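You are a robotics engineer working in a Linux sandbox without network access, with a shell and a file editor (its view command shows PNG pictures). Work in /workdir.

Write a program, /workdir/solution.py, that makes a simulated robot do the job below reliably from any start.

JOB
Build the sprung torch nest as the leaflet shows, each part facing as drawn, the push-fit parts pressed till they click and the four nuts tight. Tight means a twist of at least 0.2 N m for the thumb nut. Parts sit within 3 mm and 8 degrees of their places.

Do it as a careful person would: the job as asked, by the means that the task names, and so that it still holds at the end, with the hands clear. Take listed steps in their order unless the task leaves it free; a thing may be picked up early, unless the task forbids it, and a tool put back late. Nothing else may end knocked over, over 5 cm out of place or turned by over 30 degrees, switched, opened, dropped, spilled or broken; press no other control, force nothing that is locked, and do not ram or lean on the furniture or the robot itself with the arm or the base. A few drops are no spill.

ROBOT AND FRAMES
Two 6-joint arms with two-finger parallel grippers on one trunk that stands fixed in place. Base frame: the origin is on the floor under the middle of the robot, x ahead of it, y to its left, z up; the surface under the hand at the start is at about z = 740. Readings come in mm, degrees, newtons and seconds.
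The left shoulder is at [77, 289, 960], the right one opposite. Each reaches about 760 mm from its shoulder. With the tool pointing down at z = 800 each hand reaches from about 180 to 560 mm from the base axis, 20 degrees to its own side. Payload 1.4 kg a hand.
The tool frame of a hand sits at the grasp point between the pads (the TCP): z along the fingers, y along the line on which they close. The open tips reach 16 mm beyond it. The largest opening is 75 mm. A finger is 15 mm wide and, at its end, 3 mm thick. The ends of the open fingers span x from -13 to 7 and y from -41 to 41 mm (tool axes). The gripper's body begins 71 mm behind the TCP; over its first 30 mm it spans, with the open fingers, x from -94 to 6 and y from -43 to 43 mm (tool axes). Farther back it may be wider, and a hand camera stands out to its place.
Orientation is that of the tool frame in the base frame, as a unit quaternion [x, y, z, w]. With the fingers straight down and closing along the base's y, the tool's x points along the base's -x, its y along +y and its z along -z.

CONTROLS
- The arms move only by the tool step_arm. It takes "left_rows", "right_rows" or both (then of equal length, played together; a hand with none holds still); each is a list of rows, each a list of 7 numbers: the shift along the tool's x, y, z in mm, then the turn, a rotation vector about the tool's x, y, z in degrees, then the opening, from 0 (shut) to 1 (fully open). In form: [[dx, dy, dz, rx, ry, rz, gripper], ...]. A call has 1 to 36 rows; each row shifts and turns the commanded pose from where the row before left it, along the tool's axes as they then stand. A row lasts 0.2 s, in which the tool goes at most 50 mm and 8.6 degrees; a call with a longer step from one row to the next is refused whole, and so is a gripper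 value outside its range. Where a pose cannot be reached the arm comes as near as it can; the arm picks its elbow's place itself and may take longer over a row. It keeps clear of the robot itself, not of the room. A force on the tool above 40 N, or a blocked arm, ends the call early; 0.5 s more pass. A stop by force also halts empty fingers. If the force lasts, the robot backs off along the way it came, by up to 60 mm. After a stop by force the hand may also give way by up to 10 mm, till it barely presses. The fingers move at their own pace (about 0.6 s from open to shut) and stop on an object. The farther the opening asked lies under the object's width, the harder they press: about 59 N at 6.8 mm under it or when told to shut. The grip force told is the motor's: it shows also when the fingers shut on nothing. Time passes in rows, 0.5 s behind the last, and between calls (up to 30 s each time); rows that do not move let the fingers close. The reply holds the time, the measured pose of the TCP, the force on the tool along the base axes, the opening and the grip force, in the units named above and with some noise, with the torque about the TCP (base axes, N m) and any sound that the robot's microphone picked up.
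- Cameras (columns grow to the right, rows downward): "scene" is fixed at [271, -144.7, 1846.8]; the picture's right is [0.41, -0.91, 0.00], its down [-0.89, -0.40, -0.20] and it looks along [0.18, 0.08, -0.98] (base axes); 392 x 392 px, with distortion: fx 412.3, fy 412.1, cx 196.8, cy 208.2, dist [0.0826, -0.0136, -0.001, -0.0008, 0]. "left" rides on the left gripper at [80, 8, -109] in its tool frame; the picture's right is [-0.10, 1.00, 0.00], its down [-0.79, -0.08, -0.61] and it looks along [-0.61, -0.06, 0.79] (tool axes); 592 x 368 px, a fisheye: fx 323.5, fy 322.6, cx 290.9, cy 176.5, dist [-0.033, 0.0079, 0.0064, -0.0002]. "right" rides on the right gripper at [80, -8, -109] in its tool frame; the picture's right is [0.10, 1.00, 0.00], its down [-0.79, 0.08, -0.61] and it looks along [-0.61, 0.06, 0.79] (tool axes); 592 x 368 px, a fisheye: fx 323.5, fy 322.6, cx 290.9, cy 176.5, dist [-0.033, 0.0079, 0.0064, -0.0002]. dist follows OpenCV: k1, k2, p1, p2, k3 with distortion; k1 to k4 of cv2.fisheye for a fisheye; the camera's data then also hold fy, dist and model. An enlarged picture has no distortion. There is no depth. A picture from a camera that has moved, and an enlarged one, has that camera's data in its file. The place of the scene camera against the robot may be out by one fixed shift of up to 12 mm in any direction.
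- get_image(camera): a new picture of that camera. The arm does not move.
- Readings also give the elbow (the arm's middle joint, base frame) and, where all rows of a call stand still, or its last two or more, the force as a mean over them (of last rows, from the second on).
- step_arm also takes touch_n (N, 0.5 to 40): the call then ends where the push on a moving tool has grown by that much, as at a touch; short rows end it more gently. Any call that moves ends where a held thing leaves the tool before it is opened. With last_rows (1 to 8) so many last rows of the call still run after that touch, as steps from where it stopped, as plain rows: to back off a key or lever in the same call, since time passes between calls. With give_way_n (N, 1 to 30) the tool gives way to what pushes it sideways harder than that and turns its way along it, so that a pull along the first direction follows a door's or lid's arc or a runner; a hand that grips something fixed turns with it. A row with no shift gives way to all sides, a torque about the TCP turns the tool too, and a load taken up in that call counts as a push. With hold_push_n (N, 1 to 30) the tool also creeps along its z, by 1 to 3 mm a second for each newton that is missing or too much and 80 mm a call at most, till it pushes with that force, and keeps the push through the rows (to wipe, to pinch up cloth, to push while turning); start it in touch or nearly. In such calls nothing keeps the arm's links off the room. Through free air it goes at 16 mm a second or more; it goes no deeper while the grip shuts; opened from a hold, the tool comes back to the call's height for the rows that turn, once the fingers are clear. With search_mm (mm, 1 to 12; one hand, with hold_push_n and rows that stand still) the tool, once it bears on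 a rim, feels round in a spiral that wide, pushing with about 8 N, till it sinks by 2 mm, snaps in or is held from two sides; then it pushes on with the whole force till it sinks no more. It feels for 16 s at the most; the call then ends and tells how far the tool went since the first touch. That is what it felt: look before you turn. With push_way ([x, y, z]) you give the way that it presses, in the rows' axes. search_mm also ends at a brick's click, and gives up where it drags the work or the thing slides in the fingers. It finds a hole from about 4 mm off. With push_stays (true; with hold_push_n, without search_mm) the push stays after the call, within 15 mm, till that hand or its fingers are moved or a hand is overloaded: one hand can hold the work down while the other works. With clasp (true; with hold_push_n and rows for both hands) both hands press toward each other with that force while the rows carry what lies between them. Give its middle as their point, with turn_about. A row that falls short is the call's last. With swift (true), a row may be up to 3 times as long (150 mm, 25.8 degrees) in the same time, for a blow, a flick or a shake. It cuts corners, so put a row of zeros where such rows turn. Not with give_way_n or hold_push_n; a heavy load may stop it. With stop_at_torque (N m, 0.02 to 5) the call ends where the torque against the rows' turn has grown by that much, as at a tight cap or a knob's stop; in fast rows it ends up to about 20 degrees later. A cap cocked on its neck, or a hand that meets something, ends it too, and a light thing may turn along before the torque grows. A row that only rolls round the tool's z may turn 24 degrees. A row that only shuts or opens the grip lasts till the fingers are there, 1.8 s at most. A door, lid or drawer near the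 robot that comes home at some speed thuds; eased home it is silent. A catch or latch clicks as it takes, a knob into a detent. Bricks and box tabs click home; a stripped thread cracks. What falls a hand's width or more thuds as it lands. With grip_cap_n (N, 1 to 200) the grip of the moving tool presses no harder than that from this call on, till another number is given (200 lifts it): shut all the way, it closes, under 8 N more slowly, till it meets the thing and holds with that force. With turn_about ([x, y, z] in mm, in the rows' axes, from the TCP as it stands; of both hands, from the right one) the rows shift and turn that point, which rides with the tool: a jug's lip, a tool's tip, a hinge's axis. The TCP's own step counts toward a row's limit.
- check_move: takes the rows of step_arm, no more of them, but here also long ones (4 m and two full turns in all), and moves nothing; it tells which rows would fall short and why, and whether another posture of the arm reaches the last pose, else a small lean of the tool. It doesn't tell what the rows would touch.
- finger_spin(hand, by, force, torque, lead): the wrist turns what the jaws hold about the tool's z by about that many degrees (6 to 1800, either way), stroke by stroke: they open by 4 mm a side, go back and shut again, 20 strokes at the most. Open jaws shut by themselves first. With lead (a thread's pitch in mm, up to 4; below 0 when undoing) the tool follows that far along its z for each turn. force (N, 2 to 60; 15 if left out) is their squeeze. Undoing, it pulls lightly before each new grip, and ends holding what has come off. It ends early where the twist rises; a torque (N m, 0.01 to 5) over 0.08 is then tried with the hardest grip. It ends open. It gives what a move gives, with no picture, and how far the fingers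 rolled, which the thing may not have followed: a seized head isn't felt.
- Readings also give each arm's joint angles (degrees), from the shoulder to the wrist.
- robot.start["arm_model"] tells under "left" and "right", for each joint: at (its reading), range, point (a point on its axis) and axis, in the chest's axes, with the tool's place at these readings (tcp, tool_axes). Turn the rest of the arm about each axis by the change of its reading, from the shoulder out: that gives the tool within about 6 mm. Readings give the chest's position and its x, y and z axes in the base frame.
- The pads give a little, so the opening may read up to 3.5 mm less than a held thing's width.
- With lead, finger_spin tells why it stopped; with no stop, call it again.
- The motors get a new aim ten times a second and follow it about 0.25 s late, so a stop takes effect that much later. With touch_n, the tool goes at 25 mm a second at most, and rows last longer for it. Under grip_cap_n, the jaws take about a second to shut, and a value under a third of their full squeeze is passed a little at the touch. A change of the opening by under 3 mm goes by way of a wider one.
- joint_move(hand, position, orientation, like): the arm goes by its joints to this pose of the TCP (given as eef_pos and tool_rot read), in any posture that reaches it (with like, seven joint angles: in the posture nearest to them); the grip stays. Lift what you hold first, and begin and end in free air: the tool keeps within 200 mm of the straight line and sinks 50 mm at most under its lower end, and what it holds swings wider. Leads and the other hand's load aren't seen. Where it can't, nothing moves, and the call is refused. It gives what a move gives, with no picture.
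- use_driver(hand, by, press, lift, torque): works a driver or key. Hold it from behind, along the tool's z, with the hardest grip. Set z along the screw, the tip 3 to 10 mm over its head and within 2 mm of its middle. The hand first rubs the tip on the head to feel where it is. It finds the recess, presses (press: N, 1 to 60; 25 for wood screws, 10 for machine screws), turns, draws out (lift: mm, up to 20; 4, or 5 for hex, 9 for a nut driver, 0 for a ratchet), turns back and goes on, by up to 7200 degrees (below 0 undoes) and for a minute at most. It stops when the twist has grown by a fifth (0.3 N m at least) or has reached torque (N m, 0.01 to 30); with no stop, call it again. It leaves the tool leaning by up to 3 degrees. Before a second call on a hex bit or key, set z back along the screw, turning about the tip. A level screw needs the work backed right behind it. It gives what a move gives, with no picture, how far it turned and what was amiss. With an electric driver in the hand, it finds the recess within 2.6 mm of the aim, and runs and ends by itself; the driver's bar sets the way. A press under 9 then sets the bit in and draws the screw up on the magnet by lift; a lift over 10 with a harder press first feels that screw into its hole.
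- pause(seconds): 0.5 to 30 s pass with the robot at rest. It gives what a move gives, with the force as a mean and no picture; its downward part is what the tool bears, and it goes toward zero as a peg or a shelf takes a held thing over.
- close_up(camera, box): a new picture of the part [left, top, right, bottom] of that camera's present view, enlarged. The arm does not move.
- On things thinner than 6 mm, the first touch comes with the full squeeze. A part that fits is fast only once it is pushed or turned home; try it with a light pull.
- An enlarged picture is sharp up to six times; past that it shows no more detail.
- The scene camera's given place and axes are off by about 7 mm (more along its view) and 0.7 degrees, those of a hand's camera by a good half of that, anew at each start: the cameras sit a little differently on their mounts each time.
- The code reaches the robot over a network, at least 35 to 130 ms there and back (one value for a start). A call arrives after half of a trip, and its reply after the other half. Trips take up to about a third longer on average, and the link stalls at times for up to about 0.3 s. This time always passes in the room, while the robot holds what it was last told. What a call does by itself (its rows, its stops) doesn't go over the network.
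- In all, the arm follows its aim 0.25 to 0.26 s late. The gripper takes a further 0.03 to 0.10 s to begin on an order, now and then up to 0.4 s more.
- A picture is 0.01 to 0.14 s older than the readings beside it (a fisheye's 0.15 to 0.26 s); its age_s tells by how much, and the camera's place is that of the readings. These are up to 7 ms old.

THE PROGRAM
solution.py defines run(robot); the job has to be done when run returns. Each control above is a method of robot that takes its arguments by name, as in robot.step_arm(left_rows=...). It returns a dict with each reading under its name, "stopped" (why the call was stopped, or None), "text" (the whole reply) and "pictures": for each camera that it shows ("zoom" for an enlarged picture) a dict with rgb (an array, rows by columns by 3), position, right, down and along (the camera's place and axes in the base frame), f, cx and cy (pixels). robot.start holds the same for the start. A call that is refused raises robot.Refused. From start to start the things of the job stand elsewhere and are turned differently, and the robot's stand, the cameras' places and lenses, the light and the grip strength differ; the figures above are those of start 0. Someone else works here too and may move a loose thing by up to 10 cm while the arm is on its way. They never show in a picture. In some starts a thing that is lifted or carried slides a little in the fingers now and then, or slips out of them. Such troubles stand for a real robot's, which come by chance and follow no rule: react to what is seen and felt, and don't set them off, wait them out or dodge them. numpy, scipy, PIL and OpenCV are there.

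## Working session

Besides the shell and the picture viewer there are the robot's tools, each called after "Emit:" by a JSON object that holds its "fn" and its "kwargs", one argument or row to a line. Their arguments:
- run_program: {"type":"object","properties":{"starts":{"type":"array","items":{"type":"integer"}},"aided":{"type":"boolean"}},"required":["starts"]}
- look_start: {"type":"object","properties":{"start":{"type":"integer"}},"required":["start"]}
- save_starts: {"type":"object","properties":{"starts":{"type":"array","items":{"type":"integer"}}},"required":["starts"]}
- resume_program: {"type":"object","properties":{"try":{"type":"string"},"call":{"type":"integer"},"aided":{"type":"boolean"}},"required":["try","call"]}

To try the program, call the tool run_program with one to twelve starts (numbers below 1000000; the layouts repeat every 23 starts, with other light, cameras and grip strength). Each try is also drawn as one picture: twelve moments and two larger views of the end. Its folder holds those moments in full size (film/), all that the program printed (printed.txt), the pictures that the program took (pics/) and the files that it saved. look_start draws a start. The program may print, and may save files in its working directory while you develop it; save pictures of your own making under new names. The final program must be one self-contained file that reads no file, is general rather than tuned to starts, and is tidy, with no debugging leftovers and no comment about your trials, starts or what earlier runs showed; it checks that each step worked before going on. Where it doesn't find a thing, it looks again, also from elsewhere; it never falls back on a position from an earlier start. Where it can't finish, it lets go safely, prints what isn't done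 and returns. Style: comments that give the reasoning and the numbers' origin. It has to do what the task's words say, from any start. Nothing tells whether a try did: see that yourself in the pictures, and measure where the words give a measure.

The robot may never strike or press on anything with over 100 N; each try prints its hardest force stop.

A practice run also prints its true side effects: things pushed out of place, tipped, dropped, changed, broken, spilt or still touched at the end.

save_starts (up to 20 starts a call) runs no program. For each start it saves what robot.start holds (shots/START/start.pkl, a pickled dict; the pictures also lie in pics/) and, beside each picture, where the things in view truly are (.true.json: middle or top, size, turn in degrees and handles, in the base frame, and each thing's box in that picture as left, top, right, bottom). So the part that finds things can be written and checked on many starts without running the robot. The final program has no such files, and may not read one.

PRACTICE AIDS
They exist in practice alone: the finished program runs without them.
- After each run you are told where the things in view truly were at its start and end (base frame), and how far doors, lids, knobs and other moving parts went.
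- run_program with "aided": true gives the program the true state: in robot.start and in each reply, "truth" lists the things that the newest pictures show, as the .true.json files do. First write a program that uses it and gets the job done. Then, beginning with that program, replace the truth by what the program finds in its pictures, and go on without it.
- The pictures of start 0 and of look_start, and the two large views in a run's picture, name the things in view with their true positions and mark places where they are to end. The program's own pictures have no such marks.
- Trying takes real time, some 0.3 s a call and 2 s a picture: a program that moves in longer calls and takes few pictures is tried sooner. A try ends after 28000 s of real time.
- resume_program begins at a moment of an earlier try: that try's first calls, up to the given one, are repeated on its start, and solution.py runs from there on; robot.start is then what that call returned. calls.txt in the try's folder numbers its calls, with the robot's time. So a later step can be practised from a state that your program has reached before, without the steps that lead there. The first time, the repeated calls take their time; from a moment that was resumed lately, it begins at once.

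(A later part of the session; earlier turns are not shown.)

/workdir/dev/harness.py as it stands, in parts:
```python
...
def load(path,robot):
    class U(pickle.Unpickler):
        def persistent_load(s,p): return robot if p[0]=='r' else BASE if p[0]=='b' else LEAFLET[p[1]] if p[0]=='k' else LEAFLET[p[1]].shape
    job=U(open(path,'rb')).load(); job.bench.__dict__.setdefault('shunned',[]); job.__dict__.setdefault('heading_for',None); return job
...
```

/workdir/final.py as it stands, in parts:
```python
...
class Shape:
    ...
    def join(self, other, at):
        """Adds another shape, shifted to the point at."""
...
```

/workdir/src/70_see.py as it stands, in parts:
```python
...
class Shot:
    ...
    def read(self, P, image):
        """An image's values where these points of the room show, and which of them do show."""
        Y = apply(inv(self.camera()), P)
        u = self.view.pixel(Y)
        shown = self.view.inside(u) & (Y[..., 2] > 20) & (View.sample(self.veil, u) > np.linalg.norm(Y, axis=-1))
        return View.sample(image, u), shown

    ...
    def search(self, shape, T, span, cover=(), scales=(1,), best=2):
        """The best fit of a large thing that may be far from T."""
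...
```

```bash
cd /workdir; echo == 19; sed -n '60,107p' runs/044_start19/out.txt | cut -c1-200; echo == 14; sed -n '20,24p' runs/044_start14/out.txt | cut -c1-200;  echo == 21; sed -n '1,40p' runs/044_start21/out.txt | cut -c1-260
```

```text
== 19
[94 191s r307 c41] in hand stop buffer 0.97 [-0.3 -0.  -0.2  0.3  0.1 -0. ]
[94 191s r307 c41]   at grasp [ 0.3  0.9 -0.4 -0.1  0.   0.1] [ 0.9  -0.37  0.38]
[95 192s r308 c41]   width 16.7 (np.float64(18.0), np.float64(18.0))
[97 195s r312 c41] in hand stop buffer 0.9 [-0.3  0.5  0.7  0.3  0.3  0. ]
[98 197s r315 c41]   put down [-4.6  0.6 -0.4  0.4  0.9 -0.1]
[100 199s r318 c42] leg stop buffer right last (367,95) h60 t45 q[51 43 96 -1 -6 -8] (650,-34) h22 t45 q[25 71 35 32  3  0]
[103 208s r327 c42] locate stop buffer [0.99] [-0.3   5.99  2.39] z 2.4 yaw -10 lean 0.6
[107 214s r333 c43] in hand stop buffer 0.99 [ 0.6 -0.2  0.1  0.4  0.3 -0. ]
[107 214s r333 c43]   at grasp [ 0.6  1.1  0.1 -0.   0.3 -0.1] [ 1.07 -0.36 -0.53]
[108 215s r334 c43]   width 16.6 (np.float64(18.0), np.float64(18.0))
[112 221s r343 c43] in hand stop buffer 0.95 [-0.   0.8  1.3  0.4 -0.1 -0. ]
[112 221s r344 c44] sight 0.7 [-1.2 -3.1  2.8 -0.3  0.1 -0.1]
[112 221s r344 c44]   surprise 4 [-0. -0. -0. -0.  0. -0.]
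[112 221s r344 c44]   seen [-0.5 -1.3 24.9  0.2 -0.3  0.1] clear 12.9 []
[112 221s r344 c44]   peck
[114 232s r355 c44]   heard: snap
[117 233s r359 c44] in hand stop buffer 0.95 [-0.1  0.   0.   0.   0.1 -0. ]
[117 233s r360 c45] sight 0.7 [ 0.3  0.4 -0.8  0.  -0.2 -0.1]
[117 233s r361 c45]   surprise 3 [ 0.  0. -0. -0. -0. -0.]
[117 233s r361 c45]   seen [ 0.   0.  -0.1 -0.  -0.2  0.2] clear -12.1 ['snap']
[117 233s r361 c45]   SEATED stop buffer [ 0.   0.  -0.1 -0.  -0.2  0.2] ['snap']
[120 238s r371 c50] leg stop buffer left [ 500. -125.] (731,198) h10 t53 q[-13  77  30  22 -18 -13] (493,-119) h-40 t53 q[-46  57  72  -2  -5  -3]
[123 252s r384 c50] locate stop buffer [0.56 0.51 0.51] [31.72 20.2   3.42] z 3.4 yaw 0 lean 0.6
[123 252s r388 c54] leg stop buffer left [ 500. -125.] (762,220) h-0 t56 q[-8 82 19 23 -7 -4] (493,-119) h-40 t56 q[-46  55  76  -7  -5  -2]
[125 259s r393 c54] locate stop buffer [0.52] [ 6.58  6.96 -1.19] z 2.2 yaw 0 lean 1.0
[125 259s r397 c58] leg stop buffer left [ 500. -125.] (769,229) h-10 t56 q[-6 87  9 28  3  3] (493,-119) h-40 t56 q[-46  55  76  -7  -5  -2]
[126 259s r400 c58] locate stop buffer [0.53] [ 0.21 -0.02  0.32] z 2.6 yaw 0 lean 0.9
[126 259s r405 c62] leg stop buffer left [ 550. -175.] (770,232) h-30 t60 q[-1 93 -1 31 24 16] (542,-168) h-40 t60 q[-46  69  51   0  -5  -2]
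[128 270s r410 c62] locate stop buffer [0.68] [ 1.42  3.62 -0.63] z 1.9 yaw 0 lean 3.7
[128 270s r415 c66] leg stop buffer left [ 550. -175.] (770,234) h-20 t60 q[-3 84 18 19 14 10] (542,-168) h-40 t60 q[-46  69  51   0  -5  -2]
[129 270s r418 c66] locate stop buffer [0.69] [-0.5  -1.16  0.05] z 2.0 yaw 0 lean 3.7
[133 280s r424 c67] in hand stop buffer 0.46 [ 3.4 -1.5 -1.6  0.2 -0.3  0. ]
[133 280s r424 c67]   at grasp [ 1.8  0.2 -4.3  0.   0.3  0.2] [ 0.19 -4.64  0.51]
[136 283s r429 c68] in hand stop buffer 0.53 [ 7.  -4.5  0.6  0.2 -0.   0. ]
[136 283s r429 c68]   at grasp [ 3.4  2.3 -7.7 -0.5 -1.5  0.1] [ 2.44 -8.17  1.22]
[139 286s r432 c68] in hand stop buffer 0.63 [-0.1 -0.6  0.6  0.3  0.1  0. ]
[139 286s r432 c68]   at grasp [-7.7  3.2 -3.2 -1.1 -4.9  1. ] [3.5  1.72 9.14]
[142 289s r436 c68] in hand stop buffer 0.63 [ 0.1 -0.7 -0.2  0.2  0.1  0. ]
[142 289s r436 c68]   at grasp [-7.7  3.6 -3.4 -1.1 -4.9  1. ] [3.84 1.5  9.25]
[145 292s r440 c69] in hand stop buffer 0.61 [-0.5  0.1 -0.2  0.1 -0.4 -0. ]
[145 292s r440 c69]   at grasp [-8.1  3.2 -2.6 -1.3 -4.8  1.1] [3.57 2.43 9.22]
[148 295s r444 c69] in hand stop buffer 0.63 [ 0.   0.4 -0.   0.3  0.3  0. ]
[148 295s r445 c69]   at grasp [-7.5  3.1 -1.8 -1.  -4.6  1.1] [3.31 2.79 8.29]
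[151 298s r447 c69] in hand stop buffer 0.64 [-0.1 -0.3 -0.3  0.4  0.5  0. ]
[151 298s r447 c69]   at grasp [-7.3  3.  -1.8 -1.1 -4.4  1.1] [3.28 2.66 8.04]
Trouble with the stop buffer: the fingers do not come to the stop buffer
Trouble with the stop buffer: no hand can bring the stop buffer to its place
Trouble with the stop buffer: no hand can bring the stop buffer to its place
== 14
[24 60s r142 c26]   facing 0.86 0.62 0.24
[24 60s r142 c26] locate limit switch [0.53 0.85 0.79 0.86 0.53 0.52 0.72 0.47] [ 8.91 -2.76  0.47] z 0.5 yaw -63 lean 1.0
Trouble with the limit switch: no hand can bring the limit switch to its place
Trouble with the limit switch: no hand can bring the limit switch to its place
Trouble with the limit switch: no hand can bring the limit switch to its place
== 21
[22 37s r65 c8] first fits [0.6169411482192081, 0.7714959457779604]
[22 37s r67 c9]   base left 0.6 49
[22 37s r69 c9]   base left 0.79 66
[22 37s r71 c9]   base left 0.76 112
[22 37s r72 c10]   base right 0.64 4
[22 37s r74 c10]   base right 0.68 4
[22 37s r74 c10] front [1.4, np.float32(2.3170407)]
[22 37s r98 c15] tube [(0.57, 0.75, array([ 444., -308.])), (0.44, 0.5, array([748., -40.])), (0.25, 0.49, array([ 640., -408.])), (0.3, 0.42, array([744.,  44.])), (0.27, 0.42, array([ 820., -396.])), (0.2, 0.4, array([ 228., -408.])), (0.26, 0.39, array([ 54
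[22 37s r100 c15] ring [(0.85, 0.78, array([ 668., -240.]))]
[22 37s r101 c16] sensor [(0.5, 0.57, array([480., 112.]))]
[22 37s r102 c16] limit switch [(0.4, 0.37, array([520., 156.]))]
[22 37s r103 c16] stop buffer [(0.64, 0.54, array([328.,  72.])), (0.61, 0.45, array([356., 224.]))]
[22 37s r103 c16] red spring [(0.93, 0.63, array([472.,  32.])), (0.92, 0.56, array([372.,  88.]))]
[22 37s r104 c17] blue spring [(0.77, 0.41, array([428.,   8.])), (0.64, 0.37, array([492., 260.])), (0.47, 0.34, array([484., 412.])), (0.65, 0.26, array([512., 260.]))]
[22 37s r105 c17] thumb nut [(0.62, 0.53, array([ 628., -312.])), (0.64, 0.5, array([ 588., -236.])), (0.63, 0.46, array([ 368., -240.])), (0.59, 0.38, array([ 440., -208.])), (0.3, 0.24, array([456., 120.]))]
[22 37s r109 c18] guide bush [(0.83, 0.67, array([ 464., -160.])), (0.76, 0.65, array([ 572., -324.])), (0.83, 0.58, array([ 548., -372.])), (0.7, 0.56, array([ 636., -392.])), (0.42, 0.42, array([ 740., -240.])), (0.38, 0.33, array([ 732., -120.])), (0.47, 0.
[22 37s r109 c18] stock [('plate', array([664.94, 199.81])), ('tube', array([ 444., -308.])), ('ring', array([ 668., -240.])), ('sensor', array([480., 112.])), ('limit switch', array([520., 156.])), ('stop buffer', array([328.,  72.])), ('stop buffer', array([
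[48 97s r173 c21] blue spring [(0.87, 0.38, array([500., 256.])), (0.61, 0.37, array([496., 420.]))]
[48 97s r173 c21] stock [('plate', array([664.94, 199.81])), ('tube', array([ 444., -308.])), ('ring', array([ 668., -240.])), ('sensor', array([480., 112.])), ('limit switch', array([520., 156.])), ('stop buffer', array([328.,  72.])), ('stop buffer', array([
[48 97s r178 c26] leg limit switch left [450. -75.] (516,157) h-10 t25 q[-17  48  78  31  -1  -5] (447,-73) h-40 t25 q[-43  59  57  42   1  -2]
[51 112s r192 c27]   facing 0.87 0.65 0.22
[51 112s r192 c27] locate limit switch [0.55 0.87 0.18 0.28 0.38 0.18 0.32 0.25] [  9.54 -11.9   13.05] z 13.0 yaw 154 lean 1.8
Trouble with the limit switch: the limit switch is not where it should be
[82 169s r258 c29] nest 0.74 [10.3  2.4 -0.2  0.3  2.6  0.2]
[82 169s r264 c34] tube [(0.61, 0.77, array([ 444., -308.])), (0.26, 0.54, array([ 636., -404.])), (0.33, 0.51, array([740.,  32.])), (0.49, 0.48, array([740., -44.])), (0.24, 0.42, array([ 220., -404.])), (0.25, 0.4, array([ 544., -380.])), (0.3, 0.39, array(
[82 169s r264 c34] ring [(0.85, 0.78, array([ 668., -240.]))]
[82 169s r264 c34] sensor [(0.58, 0.61, array([476., 112.]))]
[82 169s r265 c35] limit switch [(0.42, 0.25, array([524., 148.]))]
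[82 169s r265 c35] stop buffer [(0.62, 0.52, array([356., 228.])), (0.72, 0.45, array([328.,  72.])), (0.86, 0.32, array([336.,  52.]))]
[82 169s r265 c35] red spring [(0.94, 0.67, array([472.,  36.])), (0.9, 0.47, array([372.,  96.])), (0.87, 0.41, array([384.,  68.]))]
[82 169s r265 c35] blue spring [(0.75, 0.41, array([428.,   8.])), (0.52, 0.36, array([496., 416.])), (0.75, 0.35, array([508., 256.]))]
[82 169s r266 c36] thumb nut [(0.65, 0.51, array([ 588., -232.])), (0.63, 0.5, array([ 628., -312.])), (0.64, 0.44, array([ 372., -244.])), (0.64, 0.39, array([ 444., -208.])), (0.3, 0.19, array([456., 112.]))]
[82 169s r267 c37] guide bush [(0.88, 0.67, array([ 468., -160.])), (0.73, 0.66, array([ 572., -324.])), (0.75, 0.62, array([ 552., -372.])), (0.75, 0.48, array([ 636., -392.])), (0.39, 0.43, array([ 752., -244.])), (0.48, 0.42, array([732.,  92.])), (0.47, 0.
[82 169s r267 c37] stock [('plate', array([665.07, 198.64])), ('tube', array([ 444., -308.])), ('ring', array([ 668., -240.])), ('sensor', array([476., 112.])), ('limit switch', array([524., 148.])), ('stop buffer', array([328.,  72.])), ('stop buffer', array(
[82 169s r274 c42] leg limit switch right last (519,144) h40 t40 q[44 69 38 31  4  6] (608,-61) h28 t40 q[22 57 58 23 -2 -2]
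[84 187s r289 c43]   facing 0.3 0.27 0.03
[84 187s r289 c43] locate limit switch [0.28 0.3  0.26 0.28 0.29 0.24 0.28 0.3 ] [-10.34  14.42   2.38] z 2.4 yaw -168 lean 0.9
Trouble with the limit switch: the limit switch is not where it should be
[115 248s r348 c45] nest 0.82 [-0.7 -4.5  0.1 -0.1  2.7 -0.2]
[115 248s r356 c51] tube [(0.71, 0.78, array([ 444., -308.])), (0.24, 0.53, array([ 636., -404.])), (0.34, 0.52, array([740.,  32.])), (0.51, 0.51, array([740., -40.])), (0.24, 0.41, array([ 224., -404.])), (0.45, 0.39, array([ 756., -236.])), (0.24, 0.38, arr
```

Emit:
{"fn": "save_starts", "kwargs": {
  "starts": [12,13,14,15,16,17,18,19,20,21,22]
}}

```text
shots/12: start.pkl, pics/000_scene.true.json, pics/000_right.true.json, pics/000_left.true.json
shots/13: start.pkl, pics/000_scene.true.json, pics/000_right.true.json, pics/000_left.true.json
shots/14: start.pkl, pics/000_scene.true.json, pics/000_right.true.json, pics/000_left.true.json
shots/15: start.pkl, pics/000_scene.true.json, pics/000_right.true.json, pics/000_left.true.json
shots/16: start.pkl, pics/000_scene.true.json, pics/000_right.true.json, pics/000_left.true.json
shots/17: start.pkl, pics/000_scene.true.json, pics/000_right.true.json, pics/000_left.true.json
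shots/18: start.pkl, pics/000_scene.true.json, pics/000_right.true.json, pics/000_left.true.json
shots/19: start.pkl, pics/000_scene.true.json, pics/000_right.true.json, pics/000_left.true.json
shots/20: start.pkl, pics/000_scene.true.json, pics/000_right.true.json, pics/000_left.true.json
shots/21: start.pkl, pics/000_scene.true.json, pics/000_right.true.json, pics/000_left.true.json
shots/22: start.pkl, pics/000_scene.true.json, pics/000_right.true.json, pics/000_left.true.json
```

```bash
cd /workdir; ls shots; python3 - <<'E'
import json,glob,numpy as np,os
for s in range(23):
    fs=glob.glob(f'shots/{s}/pics/000_*.true.json')
    if not fs: continue
    T={}
    for f in fs:
        d=json.load(open(f)); d=d if isinstance(d,list) else d.get('things',d)
        for t in d:
            c=t.get('centre') or t.get('middle'); T[(t['name'],round(c[0]),round(c[1]))]=t
    out=[]
    for (n,x,y),t in T.items():
        r=min(np.hypot(x-60,y-300),np.hypot(x-60,y+300))
        if n=='nest base': out.insert(0,f"BASE({x},{y},{t['yaw']:.0f}) r{r:.0f}")
        elif r>655 and not any(k in n for k in('washer','button','leaflet','cap')): out.append(f'{n}({x},{y}) r{r:.0f}')
    print(s,len(T),'; '.join(out))
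E
```

```text
0
1
10
11
12
13
14
15
16
17
18
19
2
20
21
22
3
4
5
6
7
8
9
0 16 BASE(568,-118,-15) r540; guide bush(769,-387) r714
1 16 BASE(544,-113,-91) r519
2 16 BASE(600,-55,-90) r593; nest plate(718,162) r672; thumb nut(702,28) r697
3 16 BASE(573,-147,-94) r535; thumb nut(728,-379) r673
4 16 BASE(564,-64,-97) r557; guide bush(667,13) r671
5 16 BASE(532,-78,-90) r522; limit switch(690,-97) r662
6 16 BASE(561,-76,-87) r549; die spring(745,186) r694
7 16 BASE(526,-160,-92) r487
8 16 BASE(550,-105,-90) r527
9 16 BASE(609,-117,-86) r579; nest plate(700,120) r665; guide bush(741,-441) r695; thumb nut(726,-202) r673
10 16 BASE(539,-57,-89) r537; guide bush(755,-298) r695; stop buffer(674,-68) r656
11 16 BASE(551,-52,-97) r550; thumb nut(677,-49) r666
12 16 BASE(509,-42,-97) r518
13 16 BASE(546,-63,-91) r541
14 16 BASE(550,-55,-90) r548; limit switch(703,-1) r709
15 16 BASE(550,-105,-90) r527
16 16 BASE(593,-102,10) r569
17 16 BASE(650,-75,-94) r631; thumb nut(771,-311) r711
18 16 BASE(503,-163,-93) r464; guide bush(742,-496) r710
19 16 BASE(601,-25,172) r607; stop buffer(737,200) r684; thumb nut(787,-351) r729
20 16 BASE(550,-55,-90) r548; thumb nut(696,-129) r659
21 16 BASE(611,-65,-53) r599
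22 16 BASE(550,-55,-90) r548; die spring(677,-75) r657
```

```bash
cd /workdir; for r in runs/040_start* runs/041_start* runs/042_start* runs/044_start*; do python3 - $r <<'E'
import sys,re
r=sys.argv[1]; s=int(r.split('start')[1])
try: L=open(r+'/out.txt').read().split('\n')
except: sys.exit()
ev=[]
for i,l in enumerate(L):
    if re.search(r'is not where it (should be|was seen)',l):
        leg=next((x for x in L[i::-1] if '] leg ' in x),''); m=re.search(r'(\d+)s r.*leg (.*?) (left|right).*?\((\d+),(-?\d+)\)',leg)
        st=next((x for x in L[i:] if '] stock' in x),'')
        name=re.search(r': the (.*?) is not',l)[1]
        new=re.findall(r"\('%s', array\(\[\s*([-\d.]+),\s*([-\d.]+)"%name,st)
        ev.append(f"{m[1]}s {name} ({m[4]},{m[5]}) -> {[(round(float(a)),round(float(b))) for a,b in new if float(a)>150]}" if m else name)
print(r[5:8],s,'L%d'%(s%23),' | '.join(ev[:2]))
E
done | sort -k3,3V
```

```text
041 23 L0 187s stop buffer (345,52) -> [(264, 12)] | 776s thumb nut (496,-284) -> []
042 46 L0 762s thumb nut (492,-288) -> [(472, -344), (628, -244), (680, -292), (492, -288)]
041 24 L1 442s guide bush (445,-110) -> [(392, -168), (444, -200), (448, -320), (404, -348)]
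042 47 L1 
041 25 L2 
042 48 L2 132s sensor (713,-116) -> [(700, -52)]
041 26 L3 840s guide bush (727,144) -> [] | 941s guide bush (727,144) -> [(736, 148)]
042 49 L3 
041 27 L4 
042 50 L4 
041 28 L5 
042 51 L5 1669s thumb nut (302,-240) -> []
041 29 L6 627s plate (292,100) -> [] | 722s plate (298,101) -> []
042 52 L6 
040 7 L7 
041 30 L7 350s plate (373,75) -> []
042 53 L7 
041 31 L8 
042 54 L8 
041 32 L9 771s guide bush (698,105) -> [(780, 116)] | 829s guide bush (698,105) -> []
042 55 L9 
041 33 L10 81s limit switch (428,-272) -> [(444, -276)] | 183s limit switch (440,-276) -> []
042 56 L10 150s stop buffer (421,62) -> [(480, 88), (660, -68)]
041 34 L11 37s thumb nut (660,-49) -> [(364, -268), (488, -252), (648, 32), (312, -252)] | 699s guide bush (504,-245) -> [(416, -256), (508, -240)]
042 57 L11 
044 12 L12 1488s thumb nut (751,-354) -> [(832, -388)]
044 13 L13 
044 14 L14 
044 15 L15 240s stop buffer (340,-39) -> [(280, -4), (532, 256)]
044 16 L16 
044 17 L17 890s plate (538,30) -> [(546, 35)] | 971s plate (537,32) -> [(545, 34)]
044 18 L18 475s plate (514,74) -> [(520, 75)] | 713s guide bush (373,-442) -> [(308, -384), (724, -496)]
044 19 L19 
044 20 L20 
044 21 L21 97s limit switch (516,157) -> [(524, 148)] | 169s limit switch (519,144) -> [(524, 148)]
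044 22 L22 
```

```bash
cd /workdir; grep -v "spring \[(\|bush \[(\|nut \[(\|sensor \[(\|ring \[(\|tube \[(\|buffer \[(\|switch \[(\|stock\|surprise\|sight\|  base" runs/044_start17/out.txt | sed -n '20,75p' | cut -c1-175; echo ...; sed -n '296,338p' runs/044_start17/out.txt | grep -v "spring \[(\|bush \[(\|nut \[(\|sensor \[(\|ring \[(\|tube \[(\|stock\|surprise\|in hand" | cut -c1-175
```

```text
[43 100s r203 c30]   width 27.0 (np.float64(28.0), np.float64(28.0))
[47 105s r212 c30] in hand limit switch 0.78 [-0.3 -0.1  0.  -0.  -0.1 -0.1]
[47 105s r213 c31]   seen [ 1.4 -2.7 19.4 -0.  -0.2  0.1] clear 12.5 []
[47 105s r213 c31]   peck
[50 117s r229 c31]   heard: snap
[52 117s r232 c32] in hand limit switch 0.56 [-0.2 -0.4 -1.  -0.7  0.2  0.2]
[52 117s r233 c32]   seen [-0.2 -0.2 -0.3 -0.3  0.   0.2] clear -7.3 ['snap']
[52 117s r233 c32]   SEATED limit switch [-0.2 -0.2 -0.3 -0.3  0.   0.2] ['snap']
[55 122s r240 c33] leg stop buffer left last (372,84) h-0 t45 q[-47  27 124  -8 -33 -33] (651,-18) h-44 t45 q[-28  76  23  35  10  16]
[58 132s r250 c33] locate stop buffer [0.96 0.96 0.48] [ 1.98 -2.62  2.72] z 2.7 yaw 0 lean 0.7
[62 138s r256 c34] in hand stop buffer 0.98 [ 0.3  0.8 -0.7 -0.5 -0.2 -0. ]
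[62 138s r256 c34]   at grasp [-1.  -2.4 -1.3  0.2 -0.1  0.1] [-2.41 -0.15  1.66]
[63 139s r257 c34]   width 16.6 (np.float64(18.0), np.float64(18.0))
[67 147s r271 c34] in hand stop buffer 0.63 [ 1.  -0.   0.4 -0.5 -0.3  0. ]
[67 147s r273 c35]   seen [-3.1  0.8 21.2 -0.3  0.2 -0.1] clear 9.2 []
[67 147s r273 c35]   peck
[72 159s r293 c35] in hand stop buffer 0.6 [-0.1  0.  -0.4 -0.5 -0.2 -0. ]
[72 159s r294 c36]   seen [ 0.6  0.3 10.5 -1.2 -1.2 -0.4] clear -1.5 []
[72 159s r294 c36]   harder
[73 162s r298 c36]   heard: snap
[76 163s r303 c37] in hand stop buffer 0.31 [ 0.1  0.1  0.4  0.1  0.3 -0. ]
Trouble with the stop buffer: the stop buffer is not as it was between the fingers
[78 170s r311 c37]   heard: pop
[79 170s r313 c38] in hand stop buffer 0.93 [-0.5  0.2  0.6  0.3  1.1 -0. ]
[80 172s r315 c38]   put down [-6.2 -2.4 -0.4 -0.6  1.3 -0.2]
[104 215s r361 c39] nest 0.81 [-1.9 -1.2 -2.7 -0.2  0.2 -0. ]
[104 215s r373 c49]   way thumb nut [ 764. -312.] 24.8 inf thumb nut inf
[104 215s r375 c51] leg stop buffer right last (560,-25) h10 t45 q[32 58 65 18 16 12] (650,-26) h25 t45 q[25 78 20 41  1 -4]
[106 232s r385 c52] locate stop buffer [0.98 0.97 0.98] [ 1.82 -0.    0.7 ] z 0.7 yaw 0 lean 0.4
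[110 238s r391 c52] in hand stop buffer 0.97 [ 0.5 -0.3 -0.5  0.2  0.2  0. ]
[110 238s r391 c52]   at grasp [-1.6  2.  -0.7 -0.  -0.2  0.1] [1.98 0.67 1.68]
[111 239s r392 c52]   width 16.7 (np.float64(18.0), np.float64(18.0))
[115 246s r405 c53] in hand stop buffer 0.94 [-0.2  0.3  0.4 -0.   0.4  0. ]
[115 246s r407 c53]   seen [-7.   1.2 24.5 -0.2  0.6 -0.2] clear 12.5 []
[119 250s r415 c54] in hand stop buffer 0.96 [-0.1  0.   0.   0.   0.1  0. ]
[119 250s r416 c55]   seen [-8.   0.3 18.2  0.1  0.2  0. ] clear 6.2 []
[123 256s r425 c56] in hand stop buffer 0.96 [ 0.1  0.  -0.   0.  -0.   0. ]
[123 256s r427 c57]   seen [-15.1  -3.4  13.8  -0.    0.9  -0.1] clear 1.8 []
[128 264s r439 c58] in hand stop buffer 0.95 [-0.2 -0.   0.1 -0.   0.1  0. ]
[128 264s r441 c59]   seen [-5.7 -1.7 27.7  0.2 -1.3 -0.1] clear 15.7 []
[128 264s r441 c59]   peck
[133 276s r457 c59] in hand stop buffer 0.83 [-0.2  0.  -0.5 -0.2  1.5 -0. ]
[133 276s r458 c60]   seen [11.1  1.8  6.3  0.7 -2.5  0.2] clear -5.7 []
[138 284s r469 c60] in hand stop buffer 0.96 [ 0.1  0.  -0.1 -0.   0.2 -0. ]
[138 284s r470 c61]   seen [-2.3 -2.1 17.  -0.1  0.2 -0.2] clear 5.0 []
[138 284s r470 c61]   peck
[139 293s r481 c61]   heard: snap
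[143 295s r488 c61] in hand stop buffer 0.97 [-0.   0.   0.   0.1 -0.2  0. ]
[143 295s r489 c62]   seen [-0.1  0.2  0.3  0.1  0.5  0.3] clear -11.7 ['snap']
[143 295s r489 c62]   SEATED stop buffer [-0.1  0.2  0.3  0.1  0.5  0.3] ['snap']
[146 300s r497 c65] leg stop buffer left [375. 100.] (328,232) h-10 t10 q[-16  21 121  26  -3  -2] (375,100) h-30 t10 q[-34  36  94  37  -3   0]
Trouble with the stop buffer: stopped in row 21 (right hand): the arm was blocked; the commanded pose is now the measured one
[149 311s r509 c68] leg stop buffer left [375. 100.] (328,232) h-10 t10 q[-16  21 121  26  -3  -2] (375,100) h-30 t10 q[-34  36  94  37  -3   0]
[151 318s r515 c69] locate stop buffer [0.92 0.92 0.92] [-5.96 -2.51  1.82] z 1.8 yaw 0 lean 0.1
[155 324s r521 c69] in hand stop buffer 0.96 [-0.2  0.4 -0.1  0.2  0.1 -0. ]
[155 324s r521 c69]   at grasp [ 1.2 -1.1  0.5  0.   0.1 -0.1] [-1.07 -1.12 -0.66]
...
[403 764s r1114 c122] locate plate [0.71] [-2.88 10.21 -4.22] z -4.2 yaw -29 lean 1.0
[403 764s r1114 c122] leg plate right last (292,76) h61 t50 q[ 55  36 116 -19  -3  -7] (642,-78) h-5 t50 q[25 65 40 32 23 17]
[405 767s r1117 c122] locate plate [0.71] [ 0.08 -0.46 -0.1 ] z -4.3 yaw -30 lean 1.1
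[409 773s r1123 c122]   at grasp [-0.1  1.9 -4.1 -0.1  0.2  1.9] [ 2.01 -3.11  2.63]
[412 776s r1127 c122]   at grasp [-3.5  2.9 -0.9  0.1 -1.4  1.5] [2.94 1.8  3.52]
[415 778s r1131 c123]   at grasp [-2.6  2.9 -0.3  0.1 -1.4  1.7] [2.94 1.67 2.39]
[418 781s r1135 c123]   at grasp [-0.6  3.3  0.   0.1 -1.3  1.7] [3.39 0.62 0.63]
[421 784s r1139 c123]   at grasp [-1.   3.2  0.1 -0.2 -1.3  1.6] [3.3  0.95 0.87]
[424 787s r1144 c123]   at grasp [-2.3  2.3  0.2  0.2 -1.8  1.7] [2.33 2.   1.91]
[427 790s r1148 c123]   at grasp [-1.3  2.7  0.1 -0.  -1.5  1.6] [2.8  1.17 1.21]
Trouble with the plate: the fingers do not come to the plate
[430 798s r1155 c124] leg plate right last (292,76) h60 t50 q[ 55  37 116 -19  -3  -7] (642,-78) h-5 t50 q[25 65 40 32 23 17]
[432 804s r1161 c124] locate plate [0.68] [0.43 0.01 0.57] z -5.2 yaw -29 lean 1.1
[436 810s r1166 c124]   at grasp [ 0.6  3.4 -2.2 -0.5  0.1  1.9] [ 3.54 -2.1   0.92]
[439 813s r1169 c124]   at grasp [-1.3  2.4 -0.3 -0.1 -1.   1.8] [2.44 0.77 1.34]
[442 816s r1173 c125]   at grasp [-1.8  2.  -0.  -0.1 -1.1  1.6] [2.1  1.33 1.57]
[445 818s r1178 c125]   at grasp [-0.7  2.1  0.1 -0.2 -1.   1.6] [2.25 0.69 0.66]
[447 822s r1183 c125]   width 33.1 (np.float64(33.4), np.float64(33.4))
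Trouble with the plate: stopped in row 24 (right hand): the held thing left the tool; the commanded pose is now the measured one
[480 890s r1253 c127] nest 0.68 [-3.7 -2.2 -1.9 -0.3  0.1  0.2]
[480 890s r1269 c138]   way thumb nut [ 760. -312.] inf inf thumb nut inf
[480 890s r1271 c139] leg plate right last (538,30) h19 t50 q[37 57 69  9 14  8] (640,-75) h-4 t50 q[26 65 41 32 23 17]
[482 908s r1282 c140] locate plate [0.23] [-0.95  4.52  6.29] z 6.3 yaw -69 lean 0.8
Trouble with the plate: the plate is not where it should be
[513 971s r1343 c141] nest 0.59 [ 2.   1.6  0.7 -0.1 -0.  -0.3]
```

```bash
cd /workdir; python3 - <<'E'
import re,glob,numpy as np
for s in range(23):
    r='runs/042_start%d'%(46+s) if s<12 else 'runs/044_start%d'%s
    L=open(r+'/out.txt').read().split('\n'); k=next(i for i,l in enumerate(L) if '] leg' in l or 'Trouble' in l)
    st=[l for l in L[:k] if '] stock' in l][-1]
    P=[(n,float(a),float(b)) for n,a,b in re.findall(r"\('([a-z ]+)', array\(\[\s*([-\d.]+),\s*([-\d.]+)",st)]
    print(s,len(P),'; '.join('%s(%.0f,%.0f) %.0f'%(n,x,y,r) for n,x,y in P if (r:=min(np.hypot(x-60,y-300),np.hypot(x-60,y+300)))>675))
E
```

```text
0 18 guide bush(764,-380) 709
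1 19 tube(760,-424) 711
2 18 tube(728,-176) 679; sensor(728,-120) 692; thumb nut(684,20) 684
3 19 
4 19 
5 19 
6 19 sensor(692,-20) 691; red spring(736,188) 685
7 19 
8 19 
9 19 guide bush(732,-440) 686
10 19 guide bush(748,-300) 688
11 19 
12 19 thumb nut(760,-356) 702
13 19 
14 19 limit switch(712,0) 718
15 19 
16 19 
17 18 thumb nut(764,-308) 704
18 19 guide bush(724,-496) 692
19 18 stop buffer(740,200) 687; thumb nut(784,-344) 725
20 19 
21 19 
22 19 
```

```bash
cd /workdir; ls; wc -l src/*; ls runs | tail -20
```

```text
dev
final.py
pics
runs
shots
solution.py
src
src_bak1
src_bak2
src_bak3
src_bak4
src_bak5
src_bak6
src_bak7
start0
v
    80 src/10_geom.py
   155 src/20_shape.py
   136 src/25_parts.py
   176 src/30_view.py
   165 src/40_kin.py
   206 src/50_arm.py
   350 src/60_world.py
   484 src/70_see.py
   402 src/80_work.py
    14 src/90_run.py
  2168 total
042_start52
042_start53
042_start54
042_start55
042_start56
042_start57
043_start46
043_start48
043_start54
044_start12
044_start13
044_start14
044_start15
044_start16
044_start17
044_start18
044_start19
044_start20
044_start21
044_start22
```

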